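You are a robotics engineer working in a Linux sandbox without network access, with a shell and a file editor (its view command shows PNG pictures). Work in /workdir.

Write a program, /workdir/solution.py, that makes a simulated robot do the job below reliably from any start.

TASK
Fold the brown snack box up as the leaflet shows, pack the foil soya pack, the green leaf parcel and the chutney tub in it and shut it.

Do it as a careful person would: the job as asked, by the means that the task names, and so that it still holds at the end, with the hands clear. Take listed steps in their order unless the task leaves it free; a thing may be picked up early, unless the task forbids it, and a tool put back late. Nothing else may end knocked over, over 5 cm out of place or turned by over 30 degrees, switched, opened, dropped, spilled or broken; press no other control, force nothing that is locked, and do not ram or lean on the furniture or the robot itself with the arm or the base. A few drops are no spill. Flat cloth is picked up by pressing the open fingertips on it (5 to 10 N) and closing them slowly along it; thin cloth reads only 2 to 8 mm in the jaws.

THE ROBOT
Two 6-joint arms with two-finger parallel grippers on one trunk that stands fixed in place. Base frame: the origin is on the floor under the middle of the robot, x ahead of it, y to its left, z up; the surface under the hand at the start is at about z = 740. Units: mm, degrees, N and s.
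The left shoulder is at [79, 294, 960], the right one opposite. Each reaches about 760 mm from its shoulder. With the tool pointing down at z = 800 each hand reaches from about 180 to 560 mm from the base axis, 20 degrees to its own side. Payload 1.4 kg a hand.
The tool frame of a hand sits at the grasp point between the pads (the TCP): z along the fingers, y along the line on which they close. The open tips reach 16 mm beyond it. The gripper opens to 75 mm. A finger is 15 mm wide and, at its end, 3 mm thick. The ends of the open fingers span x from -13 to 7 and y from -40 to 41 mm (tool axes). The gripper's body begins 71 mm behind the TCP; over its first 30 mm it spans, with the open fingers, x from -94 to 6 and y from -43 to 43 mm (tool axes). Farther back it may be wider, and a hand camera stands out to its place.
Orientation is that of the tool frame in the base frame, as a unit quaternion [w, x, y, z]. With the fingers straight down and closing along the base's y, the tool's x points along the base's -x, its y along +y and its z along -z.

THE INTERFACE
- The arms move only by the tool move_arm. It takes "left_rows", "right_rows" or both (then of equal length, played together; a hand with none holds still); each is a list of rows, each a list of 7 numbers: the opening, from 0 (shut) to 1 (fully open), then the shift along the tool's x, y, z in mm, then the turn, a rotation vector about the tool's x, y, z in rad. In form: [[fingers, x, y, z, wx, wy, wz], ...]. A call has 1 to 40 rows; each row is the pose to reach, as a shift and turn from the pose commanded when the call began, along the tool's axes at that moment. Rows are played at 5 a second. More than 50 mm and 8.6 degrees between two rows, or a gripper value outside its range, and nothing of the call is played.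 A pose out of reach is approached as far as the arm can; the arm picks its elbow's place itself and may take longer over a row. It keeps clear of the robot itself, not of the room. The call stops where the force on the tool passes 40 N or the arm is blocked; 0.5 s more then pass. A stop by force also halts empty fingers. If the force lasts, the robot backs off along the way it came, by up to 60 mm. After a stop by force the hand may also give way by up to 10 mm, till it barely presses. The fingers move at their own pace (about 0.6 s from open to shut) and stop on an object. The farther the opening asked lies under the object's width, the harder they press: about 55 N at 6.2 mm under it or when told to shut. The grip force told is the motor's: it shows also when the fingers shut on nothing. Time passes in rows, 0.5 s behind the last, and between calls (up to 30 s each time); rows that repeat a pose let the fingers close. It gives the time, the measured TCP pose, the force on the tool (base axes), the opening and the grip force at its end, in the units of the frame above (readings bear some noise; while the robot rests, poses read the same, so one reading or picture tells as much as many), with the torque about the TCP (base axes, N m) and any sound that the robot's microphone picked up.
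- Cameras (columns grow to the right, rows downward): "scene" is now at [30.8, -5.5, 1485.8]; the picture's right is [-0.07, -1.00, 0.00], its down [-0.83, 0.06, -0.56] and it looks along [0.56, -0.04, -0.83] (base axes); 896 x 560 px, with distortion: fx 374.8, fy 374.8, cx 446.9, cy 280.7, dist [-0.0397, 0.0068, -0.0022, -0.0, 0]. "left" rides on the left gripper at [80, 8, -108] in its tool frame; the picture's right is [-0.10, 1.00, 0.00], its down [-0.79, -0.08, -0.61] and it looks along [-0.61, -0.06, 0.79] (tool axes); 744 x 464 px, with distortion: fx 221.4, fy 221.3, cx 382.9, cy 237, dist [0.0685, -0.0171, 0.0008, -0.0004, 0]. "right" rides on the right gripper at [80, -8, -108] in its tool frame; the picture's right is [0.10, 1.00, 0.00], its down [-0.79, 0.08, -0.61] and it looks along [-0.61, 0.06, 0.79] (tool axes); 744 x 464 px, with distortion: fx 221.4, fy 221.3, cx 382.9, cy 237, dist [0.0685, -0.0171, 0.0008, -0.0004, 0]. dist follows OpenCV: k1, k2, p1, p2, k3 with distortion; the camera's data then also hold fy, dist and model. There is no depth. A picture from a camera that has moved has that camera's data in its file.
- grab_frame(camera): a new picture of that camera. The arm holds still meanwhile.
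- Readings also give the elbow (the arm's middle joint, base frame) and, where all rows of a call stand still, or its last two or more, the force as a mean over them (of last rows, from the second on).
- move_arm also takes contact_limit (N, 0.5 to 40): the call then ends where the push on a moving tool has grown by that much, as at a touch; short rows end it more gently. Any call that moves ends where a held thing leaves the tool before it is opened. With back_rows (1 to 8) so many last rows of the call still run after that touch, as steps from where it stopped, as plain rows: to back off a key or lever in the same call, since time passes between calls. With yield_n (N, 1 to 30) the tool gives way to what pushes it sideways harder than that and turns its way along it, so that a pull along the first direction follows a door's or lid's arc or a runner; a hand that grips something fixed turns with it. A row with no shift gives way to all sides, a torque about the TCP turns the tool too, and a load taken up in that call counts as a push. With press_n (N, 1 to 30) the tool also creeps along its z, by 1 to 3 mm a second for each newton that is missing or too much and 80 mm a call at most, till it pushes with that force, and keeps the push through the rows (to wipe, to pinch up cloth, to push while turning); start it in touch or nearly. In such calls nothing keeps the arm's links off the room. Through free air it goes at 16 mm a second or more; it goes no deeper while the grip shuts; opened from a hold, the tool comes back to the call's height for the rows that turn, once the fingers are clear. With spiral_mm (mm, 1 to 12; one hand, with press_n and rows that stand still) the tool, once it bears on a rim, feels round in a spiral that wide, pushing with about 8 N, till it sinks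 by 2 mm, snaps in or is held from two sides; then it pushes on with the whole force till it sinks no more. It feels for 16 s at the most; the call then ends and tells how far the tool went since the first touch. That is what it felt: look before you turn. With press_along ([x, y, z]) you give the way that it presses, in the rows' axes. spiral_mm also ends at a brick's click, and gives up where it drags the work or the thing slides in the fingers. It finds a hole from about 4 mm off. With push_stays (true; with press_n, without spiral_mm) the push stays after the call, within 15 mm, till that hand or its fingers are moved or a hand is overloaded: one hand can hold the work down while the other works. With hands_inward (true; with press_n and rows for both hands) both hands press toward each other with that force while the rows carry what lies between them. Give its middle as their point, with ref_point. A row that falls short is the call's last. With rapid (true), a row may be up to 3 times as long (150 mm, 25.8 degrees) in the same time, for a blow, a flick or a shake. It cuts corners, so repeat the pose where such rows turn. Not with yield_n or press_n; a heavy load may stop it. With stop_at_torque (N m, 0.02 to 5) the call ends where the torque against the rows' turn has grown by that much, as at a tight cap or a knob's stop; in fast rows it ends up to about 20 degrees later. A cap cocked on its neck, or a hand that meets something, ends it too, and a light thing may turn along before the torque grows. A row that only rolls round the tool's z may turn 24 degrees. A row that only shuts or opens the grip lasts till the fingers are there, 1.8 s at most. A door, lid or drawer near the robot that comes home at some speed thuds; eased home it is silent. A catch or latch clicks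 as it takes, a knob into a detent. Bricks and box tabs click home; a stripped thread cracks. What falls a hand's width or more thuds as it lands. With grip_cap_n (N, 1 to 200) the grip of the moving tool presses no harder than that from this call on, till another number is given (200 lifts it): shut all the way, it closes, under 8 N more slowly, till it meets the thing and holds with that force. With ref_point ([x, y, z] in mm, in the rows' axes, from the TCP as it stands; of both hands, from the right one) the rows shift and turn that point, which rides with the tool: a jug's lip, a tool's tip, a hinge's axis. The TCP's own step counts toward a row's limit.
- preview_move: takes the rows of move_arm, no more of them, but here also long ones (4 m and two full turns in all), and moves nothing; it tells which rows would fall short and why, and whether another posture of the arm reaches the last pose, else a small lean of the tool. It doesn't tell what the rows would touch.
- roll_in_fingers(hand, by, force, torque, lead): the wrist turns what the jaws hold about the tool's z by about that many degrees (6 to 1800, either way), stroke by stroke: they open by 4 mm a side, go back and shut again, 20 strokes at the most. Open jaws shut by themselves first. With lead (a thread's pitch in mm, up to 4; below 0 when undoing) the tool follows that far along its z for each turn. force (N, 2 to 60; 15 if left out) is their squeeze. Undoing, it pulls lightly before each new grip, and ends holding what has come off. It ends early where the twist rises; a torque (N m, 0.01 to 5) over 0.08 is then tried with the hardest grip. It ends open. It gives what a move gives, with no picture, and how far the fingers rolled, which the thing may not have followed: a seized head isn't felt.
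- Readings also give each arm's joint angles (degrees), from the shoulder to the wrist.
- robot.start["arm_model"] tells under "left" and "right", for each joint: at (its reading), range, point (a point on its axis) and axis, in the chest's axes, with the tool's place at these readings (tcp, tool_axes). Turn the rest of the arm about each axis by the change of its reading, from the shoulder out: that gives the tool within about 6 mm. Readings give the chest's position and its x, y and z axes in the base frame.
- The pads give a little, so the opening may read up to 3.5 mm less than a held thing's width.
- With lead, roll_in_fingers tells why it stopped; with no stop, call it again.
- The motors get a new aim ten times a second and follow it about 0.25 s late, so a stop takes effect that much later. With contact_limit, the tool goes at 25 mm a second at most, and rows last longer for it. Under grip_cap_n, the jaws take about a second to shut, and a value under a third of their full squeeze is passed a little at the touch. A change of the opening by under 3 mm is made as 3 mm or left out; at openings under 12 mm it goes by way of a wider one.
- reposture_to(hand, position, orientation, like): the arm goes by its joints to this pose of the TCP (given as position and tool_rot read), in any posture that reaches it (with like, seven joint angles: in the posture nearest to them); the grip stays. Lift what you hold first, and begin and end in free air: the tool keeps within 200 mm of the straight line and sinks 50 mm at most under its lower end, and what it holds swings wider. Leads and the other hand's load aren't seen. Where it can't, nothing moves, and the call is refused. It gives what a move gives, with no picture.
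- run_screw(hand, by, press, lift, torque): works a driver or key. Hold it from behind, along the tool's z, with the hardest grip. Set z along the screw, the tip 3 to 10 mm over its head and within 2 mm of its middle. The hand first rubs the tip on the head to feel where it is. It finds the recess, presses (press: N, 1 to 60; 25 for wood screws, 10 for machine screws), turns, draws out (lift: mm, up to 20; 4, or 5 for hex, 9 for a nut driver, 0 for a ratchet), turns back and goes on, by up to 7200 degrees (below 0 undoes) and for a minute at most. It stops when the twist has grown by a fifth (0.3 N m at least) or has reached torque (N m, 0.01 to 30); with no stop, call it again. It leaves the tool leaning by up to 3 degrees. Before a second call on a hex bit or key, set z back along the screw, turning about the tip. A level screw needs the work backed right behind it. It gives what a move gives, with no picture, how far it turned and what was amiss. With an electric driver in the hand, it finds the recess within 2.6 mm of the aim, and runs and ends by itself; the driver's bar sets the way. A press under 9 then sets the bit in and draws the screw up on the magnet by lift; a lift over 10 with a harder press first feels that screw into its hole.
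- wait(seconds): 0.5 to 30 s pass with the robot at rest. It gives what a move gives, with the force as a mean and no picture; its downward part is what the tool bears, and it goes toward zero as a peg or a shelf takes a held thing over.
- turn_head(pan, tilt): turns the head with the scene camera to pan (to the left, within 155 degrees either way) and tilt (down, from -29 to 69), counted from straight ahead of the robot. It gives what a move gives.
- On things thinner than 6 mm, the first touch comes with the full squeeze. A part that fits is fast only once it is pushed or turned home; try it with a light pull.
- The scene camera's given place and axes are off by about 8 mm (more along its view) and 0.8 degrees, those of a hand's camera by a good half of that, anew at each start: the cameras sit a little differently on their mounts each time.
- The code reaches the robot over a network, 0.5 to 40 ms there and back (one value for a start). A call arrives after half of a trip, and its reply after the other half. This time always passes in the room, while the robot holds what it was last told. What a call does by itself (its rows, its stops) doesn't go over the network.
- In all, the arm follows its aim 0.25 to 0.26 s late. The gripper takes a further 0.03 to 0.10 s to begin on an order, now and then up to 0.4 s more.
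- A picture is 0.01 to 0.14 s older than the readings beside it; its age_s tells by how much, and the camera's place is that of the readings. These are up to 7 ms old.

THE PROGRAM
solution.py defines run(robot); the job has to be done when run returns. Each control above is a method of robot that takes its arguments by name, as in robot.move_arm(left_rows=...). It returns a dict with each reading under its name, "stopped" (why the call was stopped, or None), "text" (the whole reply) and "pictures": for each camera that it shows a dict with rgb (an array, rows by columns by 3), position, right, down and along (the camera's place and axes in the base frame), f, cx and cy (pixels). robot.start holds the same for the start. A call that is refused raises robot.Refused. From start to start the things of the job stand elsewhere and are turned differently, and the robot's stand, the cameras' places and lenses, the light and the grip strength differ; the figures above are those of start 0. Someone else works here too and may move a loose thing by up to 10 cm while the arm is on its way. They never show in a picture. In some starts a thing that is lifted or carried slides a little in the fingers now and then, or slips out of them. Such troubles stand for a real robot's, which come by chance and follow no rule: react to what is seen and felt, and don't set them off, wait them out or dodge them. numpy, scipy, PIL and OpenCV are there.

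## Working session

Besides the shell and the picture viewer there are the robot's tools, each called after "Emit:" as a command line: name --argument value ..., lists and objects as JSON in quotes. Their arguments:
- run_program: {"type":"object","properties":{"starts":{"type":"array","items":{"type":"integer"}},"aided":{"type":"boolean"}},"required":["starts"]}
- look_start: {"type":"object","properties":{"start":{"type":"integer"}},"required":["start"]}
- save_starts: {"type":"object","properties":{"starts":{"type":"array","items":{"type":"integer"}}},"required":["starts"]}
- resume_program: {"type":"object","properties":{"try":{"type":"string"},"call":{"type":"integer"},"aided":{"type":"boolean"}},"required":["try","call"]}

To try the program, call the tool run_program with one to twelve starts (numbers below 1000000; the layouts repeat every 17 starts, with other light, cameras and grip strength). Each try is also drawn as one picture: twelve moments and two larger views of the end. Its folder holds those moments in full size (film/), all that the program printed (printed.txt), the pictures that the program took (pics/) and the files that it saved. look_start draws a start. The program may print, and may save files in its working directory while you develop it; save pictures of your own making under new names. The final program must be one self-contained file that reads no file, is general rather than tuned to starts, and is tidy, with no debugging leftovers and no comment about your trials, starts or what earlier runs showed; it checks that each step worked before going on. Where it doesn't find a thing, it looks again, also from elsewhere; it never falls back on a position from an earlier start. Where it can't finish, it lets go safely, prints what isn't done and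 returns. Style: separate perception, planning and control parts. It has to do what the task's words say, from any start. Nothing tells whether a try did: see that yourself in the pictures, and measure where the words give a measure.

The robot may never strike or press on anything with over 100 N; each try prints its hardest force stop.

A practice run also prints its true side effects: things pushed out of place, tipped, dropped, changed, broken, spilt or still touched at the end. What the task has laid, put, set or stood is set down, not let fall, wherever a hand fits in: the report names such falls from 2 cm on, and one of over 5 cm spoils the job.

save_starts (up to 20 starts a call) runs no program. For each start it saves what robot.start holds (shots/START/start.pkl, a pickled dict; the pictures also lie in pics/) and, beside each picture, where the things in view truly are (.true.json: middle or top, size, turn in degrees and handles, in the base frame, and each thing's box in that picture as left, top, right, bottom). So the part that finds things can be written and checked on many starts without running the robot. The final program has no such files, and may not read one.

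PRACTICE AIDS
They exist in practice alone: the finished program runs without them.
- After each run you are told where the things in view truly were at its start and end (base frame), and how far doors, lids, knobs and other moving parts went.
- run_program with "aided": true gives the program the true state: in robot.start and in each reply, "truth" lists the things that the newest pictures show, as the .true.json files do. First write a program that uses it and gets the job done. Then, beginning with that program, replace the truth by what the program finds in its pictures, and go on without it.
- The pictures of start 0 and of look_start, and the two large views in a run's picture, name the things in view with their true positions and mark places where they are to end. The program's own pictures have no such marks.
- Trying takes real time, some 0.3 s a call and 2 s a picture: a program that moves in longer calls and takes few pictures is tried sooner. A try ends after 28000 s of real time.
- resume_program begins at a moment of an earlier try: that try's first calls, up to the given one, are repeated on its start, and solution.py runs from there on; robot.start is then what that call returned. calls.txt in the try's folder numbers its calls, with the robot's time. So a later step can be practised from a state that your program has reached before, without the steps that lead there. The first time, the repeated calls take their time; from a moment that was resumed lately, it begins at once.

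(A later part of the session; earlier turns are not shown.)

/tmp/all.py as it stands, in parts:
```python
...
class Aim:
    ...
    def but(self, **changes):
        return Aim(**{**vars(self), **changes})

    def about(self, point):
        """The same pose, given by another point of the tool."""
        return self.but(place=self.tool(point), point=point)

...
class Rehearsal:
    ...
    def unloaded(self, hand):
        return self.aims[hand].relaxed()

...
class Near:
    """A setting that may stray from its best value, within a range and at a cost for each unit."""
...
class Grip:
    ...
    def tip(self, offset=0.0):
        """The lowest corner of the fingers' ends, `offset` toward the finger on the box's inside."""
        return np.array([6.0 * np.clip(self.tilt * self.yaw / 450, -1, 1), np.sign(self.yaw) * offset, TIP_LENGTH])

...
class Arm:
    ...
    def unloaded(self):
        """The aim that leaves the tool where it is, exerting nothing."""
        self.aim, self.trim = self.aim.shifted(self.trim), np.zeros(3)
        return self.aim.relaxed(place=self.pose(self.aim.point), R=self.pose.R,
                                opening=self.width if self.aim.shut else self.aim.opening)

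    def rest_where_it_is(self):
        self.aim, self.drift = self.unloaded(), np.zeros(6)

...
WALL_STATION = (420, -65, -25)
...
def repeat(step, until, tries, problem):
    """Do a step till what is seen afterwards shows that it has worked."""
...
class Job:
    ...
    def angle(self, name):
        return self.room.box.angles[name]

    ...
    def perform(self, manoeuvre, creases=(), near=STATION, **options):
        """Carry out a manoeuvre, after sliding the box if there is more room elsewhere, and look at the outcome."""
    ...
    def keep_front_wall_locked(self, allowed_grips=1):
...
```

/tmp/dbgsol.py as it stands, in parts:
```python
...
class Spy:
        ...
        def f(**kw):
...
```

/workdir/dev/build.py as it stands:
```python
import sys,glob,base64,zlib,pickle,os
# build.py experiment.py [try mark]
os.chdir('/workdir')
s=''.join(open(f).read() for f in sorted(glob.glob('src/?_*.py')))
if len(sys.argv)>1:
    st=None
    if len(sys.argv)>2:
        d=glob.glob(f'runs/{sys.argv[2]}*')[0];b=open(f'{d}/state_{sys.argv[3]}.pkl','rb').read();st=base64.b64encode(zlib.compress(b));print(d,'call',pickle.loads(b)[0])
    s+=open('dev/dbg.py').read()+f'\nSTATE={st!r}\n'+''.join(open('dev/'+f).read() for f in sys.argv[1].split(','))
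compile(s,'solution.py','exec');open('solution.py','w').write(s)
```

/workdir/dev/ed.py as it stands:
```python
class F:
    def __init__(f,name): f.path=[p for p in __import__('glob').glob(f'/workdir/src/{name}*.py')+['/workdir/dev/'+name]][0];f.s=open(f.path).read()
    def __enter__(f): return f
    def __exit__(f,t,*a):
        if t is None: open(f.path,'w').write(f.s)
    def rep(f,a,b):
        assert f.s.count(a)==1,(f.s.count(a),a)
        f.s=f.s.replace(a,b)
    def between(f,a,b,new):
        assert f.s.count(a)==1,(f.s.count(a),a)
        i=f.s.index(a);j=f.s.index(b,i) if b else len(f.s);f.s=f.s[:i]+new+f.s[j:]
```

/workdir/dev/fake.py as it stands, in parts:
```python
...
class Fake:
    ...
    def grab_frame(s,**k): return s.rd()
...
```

```bash
cd /workdir/dev; head -12 S.py; sed -i 's/if plan.manoeuvre is press_tabs or/if plan.manoeuvre is raise_back_wall or/' dry.py; (OMP_NUM_THREADS=1 Q=60 timeout 560 python dry.py 0,4,13,14 6 >/tmp/d1.txt 2>&1 &  OMP_NUM_THREADS=1 Q=60 timeout 560 python dry.py 3,11,12,8 6 >/tmp/d2.txt 2>&1; wait); cut -c1-260 /tmp/d1.txt /tmp/d2.txt | sed 's/   */ /g'
```

```text
import glob,pickle,json,sys,time,os
_s="".join(open(f).read() for f in sorted(glob.glob("/workdir/src/?_*.py")));open("/tmp/all.py","w").write(_s);exec(compile(_s,"/tmp/all.py","exec"))
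_d=open('/workdir/dev/dbg.py').read();exec(_d[:_d.index('PICS={}')])
from PIL import Image
def loadpic(path):
    c=json.load(open(path+'.json'));c['rgb']=np.array(Image.open(path+'.png').convert('RGB'));return Picture(c)
def rdir(run): return sorted(glob.glob(f'/workdir/runs/{int(run):03d}*'))[0]
def state(run,n): return dec(pickle.load(open(f'{rdir(run)}/state_{n}.pkl','rb'))[1])[0]
def load(path):
    d=dec(open(path,'rb').read());d['pics']=[Picture(*v) for v in d['views']];return d
LAYOUT 0 table 296.0 495.0 leaflet [ 735. -245.] -5 554
 set_a set_a drag pry pry pry creas pry pry pry creas fold_ slide fold_ fold_ slide fold_ slide roll_ raise_back_wall tilt-9 peak83 leeway32 P3 
 calls 212 rows 2118 cpu 46
LAYOUT 4 table 167.0 405.0 leaflet [ 517. -216.] 14 435
 set_a set_a set_a pry pry pry creas slide pry pry pry creas slide fold_ fold_ fold_ fold_ slide roll_ slide left yaw-90 ->(360,-62,-7) FW P17 BAL:-2
 raise_back_wall tilt-15 leeway32 P2 
 calls 224 rows 2159 cpu 68
LAYOUT 13 table 176.0 404.0 leaflet [ 625. -105.] 0 435
 set_a set_a pry pry pry creas slide pry pry pry creas slide fold_ fold_ fold_ fold_ slide roll_ raise_back_wall tilt-8 leeway32 P2 
 calls 204 rows 2033 cpu 40
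LAYOUT 14 table 276.0 345.0 leaflet [ 756. -337.] 3 436
 set_a rake rake rake set_a pry pry pry creas slide pry pry pry creas slide fold_ fold_ fold_ fold_ slide roll_ raise_back_wall tilt-8 leeway32 P2 
 calls 222 rows 2306 cpu 47
LAYOUT 3 table 263.0 365.0 leaflet [ 650. -348.] -1 434
 set_a set_a pry pry drag pry creas pry pry pry creas fold_ fold_ fold_ fold_ slide roll_ raise_back_wall tilt-8 leeway32 P2 
 calls 191 rows 1942 cpu 35
LAYOUT 11 table 304.0 317.0 leaflet [ 756. -254.] 0 435
 set_a set_a rake rake set_a drag pry pry pry creas pry pry pry creas slide fold_ fold_ fold_ fold_ slide roll_ raise_back_wall tilt-9 along6 peak83 leeway32 P3 
 calls 224 rows 2252 cpu 43
LAYOUT 12 table 241.0 454.0 leaflet [690. -63.] 3 435
 set_a set_a pry pry pry creas slide pry pry pry creas fold_ fold_ fold_ fold_ slide roll_ raise_back_wall tilt-8 leeway32 P2 
 calls 194 rows 1956 cpu 32
LAYOUT 8 table 281.0 342.0 leaflet [ 748. -170.] -5 435
 set_a set_a rake rake set_a drag pry pry pry creas pry pry pry creas slide fold_ fold_ fold_ fold_ slide roll_ raise_back_wall tilt-8 leeway32 P2 
 calls 223 rows 2231 cpu 44
```

```bash
cd /workdir/dev; cat > /tmp/a.py <<'E'
from ed import F
with F('f') as f:
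    f.rep('''    def raise_back_wall(self):
        leeways = (Near(gap, 0, gap, 0.8) for gap in (32, 45, 60, 60))
        repeat(lambda: self.perform(raise_back_wall, ["back wall"], WALL_STATION, leeway=next(leeways)),
               lambda: self.angle("back wall") > 14, 4, "the back wall does not come up")
''','''    def bend_back_wall(self, leeway):
        self.perform(raise_back_wall, ["back wall"], WALL_STATION, leeway=Near(leeway, 0, leeway, 0.8))
        self.keep_front_wall_locked()

    def raise_back_wall(self):
        leeways = iter((32, 45, 60, 60))
        repeat(lambda: self.bend_back_wall(next(leeways)), lambda: self.angle("back wall") > 14, 4,
               "the back wall does not come up")
''')
E
python - </tmp/a.py; python build.py; cat C.py; python C.py 096_start102 | cut -c1-200 | sed -n 1,30p; grep -h "force on the tool\|passed its limit" ../runs/0[89]*/log.txt | cut -c1-170 | tail -30
```

```text
# C.py run: calls between looks, from calls.txt
import sys,re
L=[l.split() for l in open(f'/workdir/runs/{sys.argv[1]}/calls.txt')];s='';t0=0;n0=1
for l in L:
    t=float(l[1]);d=t-t0;t0=t
    s+={'g':'g','r':'R','t':'H','w':f'W{d:.0f} '}.get(l[3][0]) or ('.' if d<1 else f'{d:.0f} ')
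    if s.endswith('ggg'): print(n0,f'{t:.0f}s',s[:-3]);s='';n0=int(l[0])
1 106s RRHgH5 g2 g3 g2 g5 g3 g3 g3 g3 g4 g5 gHgHR6 g5 g4 g3 g4 g2 g2 g3 g2 g5 g5 gHgHR3 gg1 1 2 3 R
68 115s 4 4 .
74 136s 2 4 1 3 gg...2 1 1 .3 R
92 163s 9 ....gg2 2 3 3 4 R
108 192s 9 ....gg3 2 4 3 4 R
124 217s 9 .gg3 2 4 3 4 R
137 246s 9 .....gg3 2 4 3 4 R
154 273s 9 gg3 2 4 3 4 R
166 303s 9 .....gg3 2 5 3 4 R
183 335s 10 .....gg3 2 6 3 4 R
200 365s 9 .....gg3 2 4 3 4 R
217 394s 9 .....gg3 2 3 3 4 R
234 446s 10 .....gg4 5 W18 1 5 4 R
252 476s 6 4 .....gg2 .3 2 1 1 1 .4 R
274 504s 6 gg3 2 5 7 5 R
286 540s 7 .....gg3 2 4 5 2 1 2 1 R5 R
308 566s 6 .....gg3 2 3 3 4 R
325 608s 6 gg4 5 W18 4 4 R
337 635s 6 4 gg2 3 2 .1 1 1 .4 R
354 699s 2 3 gg3 1 4 .....gg2 3 8 W16 4 1 1 1 2 1 2 R1 4 R
386 771s 10 2 ....gg3 5 ...gg2 .4 6 W16 4 1 1 1 2 1 2 R.4 R
420 842s 2 4 .....gg3 1 4 .....gg2 ...3 8 W16 4 1 1 1 2 1 4 R1 4 R
460 910s 6 3 .....gg3 5 .gg2 4 6 W16 4 1 1 1 2 1 4 R1 3 R
492 961s 21 5 .....gg2 ..3 2 ...1 2 1 .5 R
518 1045s 10 4 gg1 ..1 3 .....gg2 ....3 1 2 2 8 2 1 2 2 2 1 1 .2 ......2 1 2 1 1 1 1 4 R.4 R
574 1084s 5 4 .....gg2 3 5 W2 5 2 2 1 .4 R
597 1125s 10 5 .....gg2 .....2 4 ....1 1 1 .4 R
627 1203s 5 4 .....gg2 3 1 1 3 .gg2 3 5 W26 3 1 1 1 1 1 2 1 3 R.4 R
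664 1222s 2 4 ....gg3 2 1 4 R
680 1258s 9 4 .....gg2 ..3 5 1 1 1 .4 R
175 ! INT stopped in row 1 (right hand): the force on the tool passed its limit at 40 N (the readings are from
133 ! pry:24 stopped stopped in row 2 (left hand): the force on the tool passed its limit at 40 N (the readings are from after the stop); the commanded
133 ! INT stopped in row 2 (left hand): the force on the tool passed its limit at 40 N (the readings are from 
135 ! crease_ov:13 stopped stopped (right hand): the force on the tool passed its limit at 55 N (the readings are from after the stop); the commanded pose is
135 ! crease_ov:13 stopped (right hand) the force on the tool passed its limit at 55 N (the readings are from after the stop); the commanded pose is now the measured one
803 ! shut_lid:50 stopped stopped in row 4 (right hand): the force on the tool passed its limit at 40 N (the readings are from after the stop); the commande
803 ! INT stopped in row 4 (right hand): the force on the tool passed its limit at 40 N (the readings are from
123 ! pry:21 stopped stopped in row 15 (right hand): the force on the tool passed its limit at 40 N (the readings are from after the stop); the command
123 ! INT stopped in row 15 (right hand): the force on the tool passed its limit at 40 N (the readings are fro
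300 ! crease_ov:11 stopped stopped in row 16 (right hand): the force on the tool passed its limit at 40 N (the readings are from after the stop); the command
300 ! INT stopped in row 16 (right hand): the force on the tool passed its limit at 40 N (the readings are fro
209 !  stopped stopped in row 23 (left hand): the force on the tool passed its limit at 42 N (the readings are from after the stop); the commande
210 !  stopped stopped in row 3 (left hand): the force on the tool passed its limit at 40 N (the readings are from after the stop); the commanded
210 FAILED Interrupted('stopped in row 3 (left hand): the force on the tool passed its limit at 40 N (the readings are from after the stop); the commanded pose i []
130 ! pry:21 stopped stopped in row 14 (left hand): the force on the tool passed its limit at 40 N (the readings are from after the stop); the commande
130 ! INT stopped in row 14 (left hand): the force on the tool passed its limit at 40 N (the readings are from
474 ! roll_fron:51 stopped stopped in row 9 (right hand): the force on the tool passed its limit at 42 N (the readings are from after the stop); the commande
474 ! INT stopped in row 9 (right hand): the force on the tool passed its limit at 42 N (the readings are from
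126 ! crease_ov:11 stopped stopped in row 16 (right hand): the force on the tool passed its limit at 40 N (the readings are from after the stop); the command
126 ! INT stopped in row 16 (right hand): the force on the tool passed its limit at 40 N (the readings are fro
190 ! pry:19 stopped stopped in row 3 (left hand): the force on the tool passed its limit at 40 N (the readings are from after the stop); the commanded
190 ! INT stopped in row 3 (left hand): the force on the tool passed its limit at 40 N (the readings are from 
229 ! pry:21 stopped stopped in row 14 (left hand): the force on the tool passed its limit at 40 N (the readings are from after the stop); the commande
229 ! INT stopped in row 14 (left hand): the force on the tool passed its limit at 40 N (the readings are from
507 ! roll_fron:50 stopped stopped in row 8 (right hand): the force on the tool passed its limit at 42 N (the readings are from after the stop); the commande
507 ! INT stopped in row 8 (right hand): the force on the tool passed its limit at 42 N (the readings are from
551 ! roll_fron:51/release:2 stopped stopped in row 7 (right hand): the force on the tool passed its limit at 102 N (the readings are from after the stop); the command
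551 ! INT stopped in row 7 (right hand): the force on the tool passed its limit at 102 N (the readings are fro
178 ! pry:25 stopped stopped in row 22 (right hand): the force on the tool passed its limit at 40 N (the readings are from after the stop); the command
178 ! INT stopped in row 22 (right hand): the force on the tool passed its limit at 40 N (the readings are fro
```

```bash
cd /workdir; sed -n 292,302p runs/096_start102/calls.txt; cat > solution.py <<'E'
def run(robot):
    print(robot.start["text"])
    robot.grab_frame(camera="scene")
E
```

```text
292 514.2 s move_arm
293 514.2 s grab_frame
294 514.3 s grab_frame
295 517.0 s move_arm
296 518.8 s move_arm
297 522.9 s move_arm
298 527.5 s move_arm
299 529.4 s move_arm
300 530.5 s move_arm
301 532.2 s move_arm
302 533.5 s move_arm
```

Emit:
resume_program --try "096_start102" --call 297 --aided true

```text
start 102: the program ran to its end; ended at 523 s after 1 calls; force stops 0; side effects: snack box left side is still touched; picture: runs/099_start102/film.png
truly, at the start (base frame, mm): brown snack box middle [456.0, -72.0, 741.0], turned -165.0 degrees; foil soya pack middle [407.0, 190.0, 750.0], turned 29.0 degrees; brown snack box inside top [456.0, -74.0, 743.0], turned -165.0 degrees; green leaf parcel middle [540.0, 312.0, 750.0], turned 55.0 degrees; chutney tub middle [661.0, 146.0, 750.0], turned -19.0 degrees; brown snack box right side middle [347.0, -102.0, 741.0], turned to 0.0 degrees (shut 90.0, open 0.0); brown snack box right front ear middle [316.0, 11.0, 741.0], turned to -0.0 degrees (shut 90.0, open 0.0); brown snack box right back ear middle [378.0, -215.0, 741.0], turned to 0.0 degrees (shut 90.0, open 0.0); brown snack box front wall middle [425.0, 42.0, 741.0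], turned to -0.0 degrees (shut 90.0, open 0.0); brown snack box back wall middle [487.0, -186.0, 741.0], turned to -0.0 degrees (shut 90.0, open 0.0); brown snack box wall top middle [417.0, 71.0, 741.0], turned to -0.0 degrees (shut 90.0, open 0.0); brown snack box inner wall middle [409.0, 99.0, 741.0], turned to -0.0 degrees (shut 90.0, open 0.0); brown snack box right lid wing middle [418.0, -326.0, 741.0], turned to 0.0 degrees (shut 90.0, open 0.0); brown snack box left side middle [565.0, -42.0, 741.0], turned to 0.0 degrees (shut 90.0, open 0.0); brown snack box lid middle [517.0, -295.0, 741.0], turned to 0.0 degrees (shut 90.0, open 0.0); brown snack box left front ear middle [534.0, 71.0, 741.0], turned to -0.0 degrees (shut 90.0, open 0.0)
truly, at the end (base frame, mm): brown snack box middle [372.0, -88.0, 741.0], turned -172.0 degrees; foil soya pack middle [396.0, 273.0, 750.0], turned 30.0 degrees; brown snack box inside top [372.0, -89.0, 743.0], turned -172.0 degrees; green leaf parcel middle [540.0, 312.0, 750.0], turned 55.0 degrees; chutney tub middle [499.0, 213.0, 750.0], turned -14.0 degrees; brown snack box left side middle [471.0, -74.0, 765.0], turned to 60.0 degrees (shut 90.0, open 0.0); brown snack box left back ear middle [487.0, -191.0, 764.0], turned to 0.1 degrees (shut 90.0, open 0.0); brown snack box left front ear middle [455.0, 42.0, 764.0], turned to 0.0 degrees (shut 90.0, open 0.0); brown snack box back wall middle [388.0, -205.0, 741.0], turned to 0.0 degrees (shut 90.0, open 0.0); brown snack box front wall middle [356.0, 30.0, 742.0], turned to 0.0 degrees (shut 90.0, open 0.0); brown snack box right side middle [285.0, -99.0, 768.0], turned to 87.7 degrees (shut 90.0, open 0.0); brown snack box wall top middle [352.0, 59.0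, 742.0], turned to -0.0 degrees (shut 90.0, open 0.0); brown snack box inner wall middle [349.0, 88.0, 742.0], turned to 0.0 degrees (shut 90.0, open 0.0); brown snack box right back ear middle [294.0, -216.0, 768.0], turned to -14.1 degrees (shut 90.0, open 0.0); brown snack box right front ear middle [263.0, 15.0, 768.0], turned to -13.7 degrees (shut 90.0, open 0.0); brown snack box left lid wing middle [505.0, -306.0, 742.0], turned to 0.0 degrees (shut 90.0, open 0.0)
truly, parts that move: brown snack box right side turns from 90 (shut) to 0 (open) degrees: 0 at the start, 0 to 148.6 on the way, 87.7 at the end; brown snack box right front ear turns from 90 (shut) to 0 (open) degrees: -0 at the start, -29.4 to -0 on the way, -13.7 at the end; brown snack box right back ear turns from 90 (shut) to 0 (open) degrees: 0 at the start, -29.9 to 0 on the way, -14.1 at the end; brown snack box front wall turns from 90 (shut) to 0 (open) degrees: -0 at the start, -0 to 0.1 on the way, 0 at the end; brown snack box back wall turns from 90 (shut) to 0 (open) degrees: -0 at the start, -0.1 to 0.1 on the way, 0 at the end; brown snack box wall top turns from 90 (shut) to 0 (open) degrees: -0 at the start, -0 to -0 on the way, -0 at the end; brown snack box inner wall turns from 90 (shut) to 0 (open) degrees: -0 at the start, -0 to -0 on the way, 0 at the end; brown snack box right lid wing turns from 90 (shut) to 0 (open) degrees: 0 at the start, 0 to 0 on the way, 0 at the end
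t: 522.9
left_position: [240.7, 450.1, 962.7]
left_tool_rot: [0.159, 0.008, 0.97, -0.182]
left_ft_force: [-0.1, 0.4, -0.1]
left_ft_torque: [0.01, -0.01, -0.03]
left_gripper_width: 74.9
left_grip_force: 0.0
left_joint angles: [-50.9, 1.9, 0.0, 108.0, 75.5, 62.5, -53.2]
left_elbow: [78.0, 321.8, 1224.1]
right_position: [463.0, -79.1, 776.8]
right_tool_rot: [0.255, 0.602, 0.696, 0.299]
right_ft_force: [-4.7, -2.7, 8.4]
right_ft_torque: [-0.02, 0.21, 0.05]
right_gripper_width: 42.7
right_grip_force: 2.6
right_joint angles: [28.7, 35.8, 0.0, 133.2, -33.5, 104.3, 104.6]
right_elbow: [213.1, -216.2, 1174.2]
right joints allow a turn about the tool's z of: [10.0, -230.0]
chest position: [-0.3, -0.0, 959.9]
chest axes: [[1.0, -0.0002, 0.0001], [0.0002, 1.0, 0.0], [-0.0001, 0.0, 1.0]]
head pan, tilt: [0.1, 59.9]
stops so far: 5
stopped in row 13 (right hand): the arm was blocked; the commanded pose is now the measured one
```

Emit:
resume_program --try "096_start102" --call 298

```text
start 102: the program ran to its end; ended at 527 s after 1 calls; force stops 1, the hardest at 61 N; side effects: snack box left side is still touched; picture: runs/100_start102/film.png
truly, at the start (base frame, mm): brown snack box middle [456.0, -72.0, 741.0], turned -165.0 degrees; foil soya pack middle [407.0, 190.0, 750.0], turned 29.0 degrees; brown snack box inside top [456.0, -74.0, 743.0], turned -165.0 degrees; green leaf parcel middle [540.0, 312.0, 750.0], turned 55.0 degrees; chutney tub middle [661.0, 146.0, 750.0], turned -19.0 degrees; brown snack box right side middle [347.0, -102.0, 741.0], turned to 0.0 degrees (shut 90.0, open 0.0); brown snack box right front ear middle [316.0, 11.0, 741.0], turned to -0.0 degrees (shut 90.0, open 0.0); brown snack box right back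 ear middle [378.0, -215.0, 741.0], turned to 0.0 degrees (shut 90.0, open 0.0); brown snack box front wall middle [425.0, 42.0, 741.0], turned to -0.0 degrees (shut 90.0, open 0.0); brown snack box back wall middle [487.0, -186.0, 741.0], turned to -0.0 degrees (shut 90.0, open 0.0); brown snack box wall top middle [417.0, 71.0, 741.0], turned to -0.0 degrees (shut 90.0, open 0.0); brown snack box inner wall middle [409.0, 99.0, 741.0], turned to -0.0 degrees (shut 90.0, open 0.0); brown snack box right lid wing middle [418.0, -326.0, 741.0], turned to 0.0 degrees (shut 90.0, open 0.0); brown snack box left side middle [565.0, -42.0, 741.0], turned to 0.0 degrees (shut 90.0, open 0.0); brown snack box lid middle [517.0, -295.0, 741.0], turned to 0.0 degrees (shut 90.0, open 0.0); brown snack box left front ear middle [534.0, 71.0, 741.0], turned to -0.0 degrees (shut 90.0, open 0.0)
truly, at the end (base frame, mm): brown snack box middle [349.0, -92.0, 746.0], turned -175.0 degrees; foil soya pack middle [396.0, 273.0, 750.0], turned 30.0 degrees; brown snack box inside top [349.0, -93.0, 747.0], turned -175.0 degrees; green leaf parcel middle [540.0, 312.0, 750.0], turned 55.0 degrees; chutney tub middle [499.0, 213.0, 750.0], turned -14.0 degrees; brown snack box left side middle [461.0, -83.0, 745.0], turned to 11.0 degrees (shut 90.0, open 0.0); brown snack box left back ear middle [471.0, -200.0, 746.0], turned to 0.8 degrees (shut 90.0, open 0.0); brown snack box left front ear middle [452.0, 34.0, 746.0], turned to 0.9 degrees (shut 90.0, open 0.0); brown snack box back wall middle [358.0, -210.0, 746.0], turned to 0.2 degrees (shut 90.0, open 0.0); brown snack box front wall middle [339.0, 26.0, 746.0], turned to 0.9 degrees (shut 90.0, open 0.0); brown snack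 box wall top middle [337.0, 56.0, 746.0], turned to 0.0 degrees (shut 90.0, open 0.0); brown snack box right side middle [263.0, -99.0, 776.0], turned to 87.6 degrees (shut 90.0, open 0.0); brown snack box inner wall middle [335.0, 85.0, 747.0], turned to 0.0 degrees (shut 90.0, open 0.0); brown snack box right back ear middle [265.0, -216.0, 776.0], turned to -14.1 degrees (shut 90.0, open 0.0); brown snack box left lid wing middle [470.0, -317.0, 742.0], turned to 1.6 degrees (shut 90.0, open 0.0); brown snack box right front ear middle [247.0, 17.0, 776.0], turned to -13.7 degrees (shut 90.0, open 0.0)
truly, parts that move: brown snack box right side turns from 90 (shut) to 0 (open) degrees: 0 at the start, 0 to 87.7 on the way, 87.6 at the end; brown snack box right front ear turns from 90 (shut) to 0 (open) degrees: -0 at the start, -13.7 to -0 on the way, -13.7 at the end; brown snack box right back ear turns from 90 (shut) to 0 (open) degrees: 0 at the start, -14.1 to 0 on the way, -14.1 at the end; brown snack box front wall turns from 90 (shut) to 0 (open) degrees: -0 at the start, -0 to 0.9 on the way, 0.9 at the end; brown snack box back wall turns from 90 (shut) to 0 (open) degrees: -0 at the start, -0 to 0.2 on the way, 0.2 at the end; brown snack box wall top turns from 90 (shut) to 0 (open) degrees: -0 at the start, -0 to -0 on the way, 0 at the end; brown snack box inner wall turns from 90 (shut) to 0 (open) degrees: -0 at the start, -0 to -0 on the way, 0 at the end; brown snack box right lid wing turns from 90 (shut) to 0 (open) degrees: 0 at the start, 0 to 0 on the way, 0 at the end
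t: 527.5
left_position: [240.6, 450.4, 962.7]
left_tool_rot: [0.159, 0.008, 0.97, -0.182]
left_ft_force: [-0.4, -0.4, -0.4]
left_ft_torque: [0.02, -0.02, -0.02]
left_gripper_width: 74.9
left_grip_force: 0.0
left_joint angles: [-51.0, 1.9, 0.0, 108.0, 75.5, 62.5, -53.2]
left_elbow: [78.0, 321.8, 1224.1]
right_position: [450.9, -87.1, 766.6]
right_tool_rot: [0.245, 0.606, 0.709, 0.263]
right_ft_force: [-1.4, -1.2, 4.5]
right_ft_torque: [-0.02, 0.02, 0.01]
right_gripper_width: 21.1
right_grip_force: 0.0
right_joint angles: [28.7, 35.0, 0.0, 133.5, -28.5, 104.8, 104.4]
right_elbow: [210.1, -218.2, 1176.2]
right joints allow a turn about the tool's z of: [10.0, -230.0]
chest position: [-0.2, 0.1, 959.9]
chest axes: [[1.0, -0.0001, 0.0001], [0.0001, 1.0, 0.0], [-0.0001, 0.0, 1.0]]
head pan, tilt: [0.1, 59.9]
stops so far: 6, the hardest at 61 N
stopped in row 21 (right hand): the force on the tool passed its limit at 61 N (the readings are from after the stop); the commanded pose is now the measured one
```

```bash
cd /workdir/dev; cat > /tmp/a.py <<'E'
from ed import F
with F('d') as f:
    f.rep('''    eased = here.about(grip.tip(here.opening / 2 + 1.5)).but(force=-7 * Z)
''','''    eased = here.about(grip.tip(here.opening / 2 + 1.5)).but(force=-7 * Z, shut=False)
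''')
with F('e') as f:
    f.rep('''    def unloaded(self, hand):
        return self[hand].unloaded()
''','''    def unloaded(self, hand):
        if hand in self.slack:
            self[hand].rest_where_it_is()
        return self[hand].unloaded()
''')
E
python - </tmp/a.py; grep -n "slack" ../src/*.py; python build.py w.py
```

```text
../src/e_control.py:93:        self.slack = set()  # the hands whose load a stop has taken off
../src/e_control.py:104:                self.slack.add(hand)
../src/e_control.py:167:            ease = 3 if self.slack & set(step) else 1
../src/e_control.py:170:            before, self.slack = step, self.slack - set(step)
../src/e_control.py:231:        if hand in self.slack:
```

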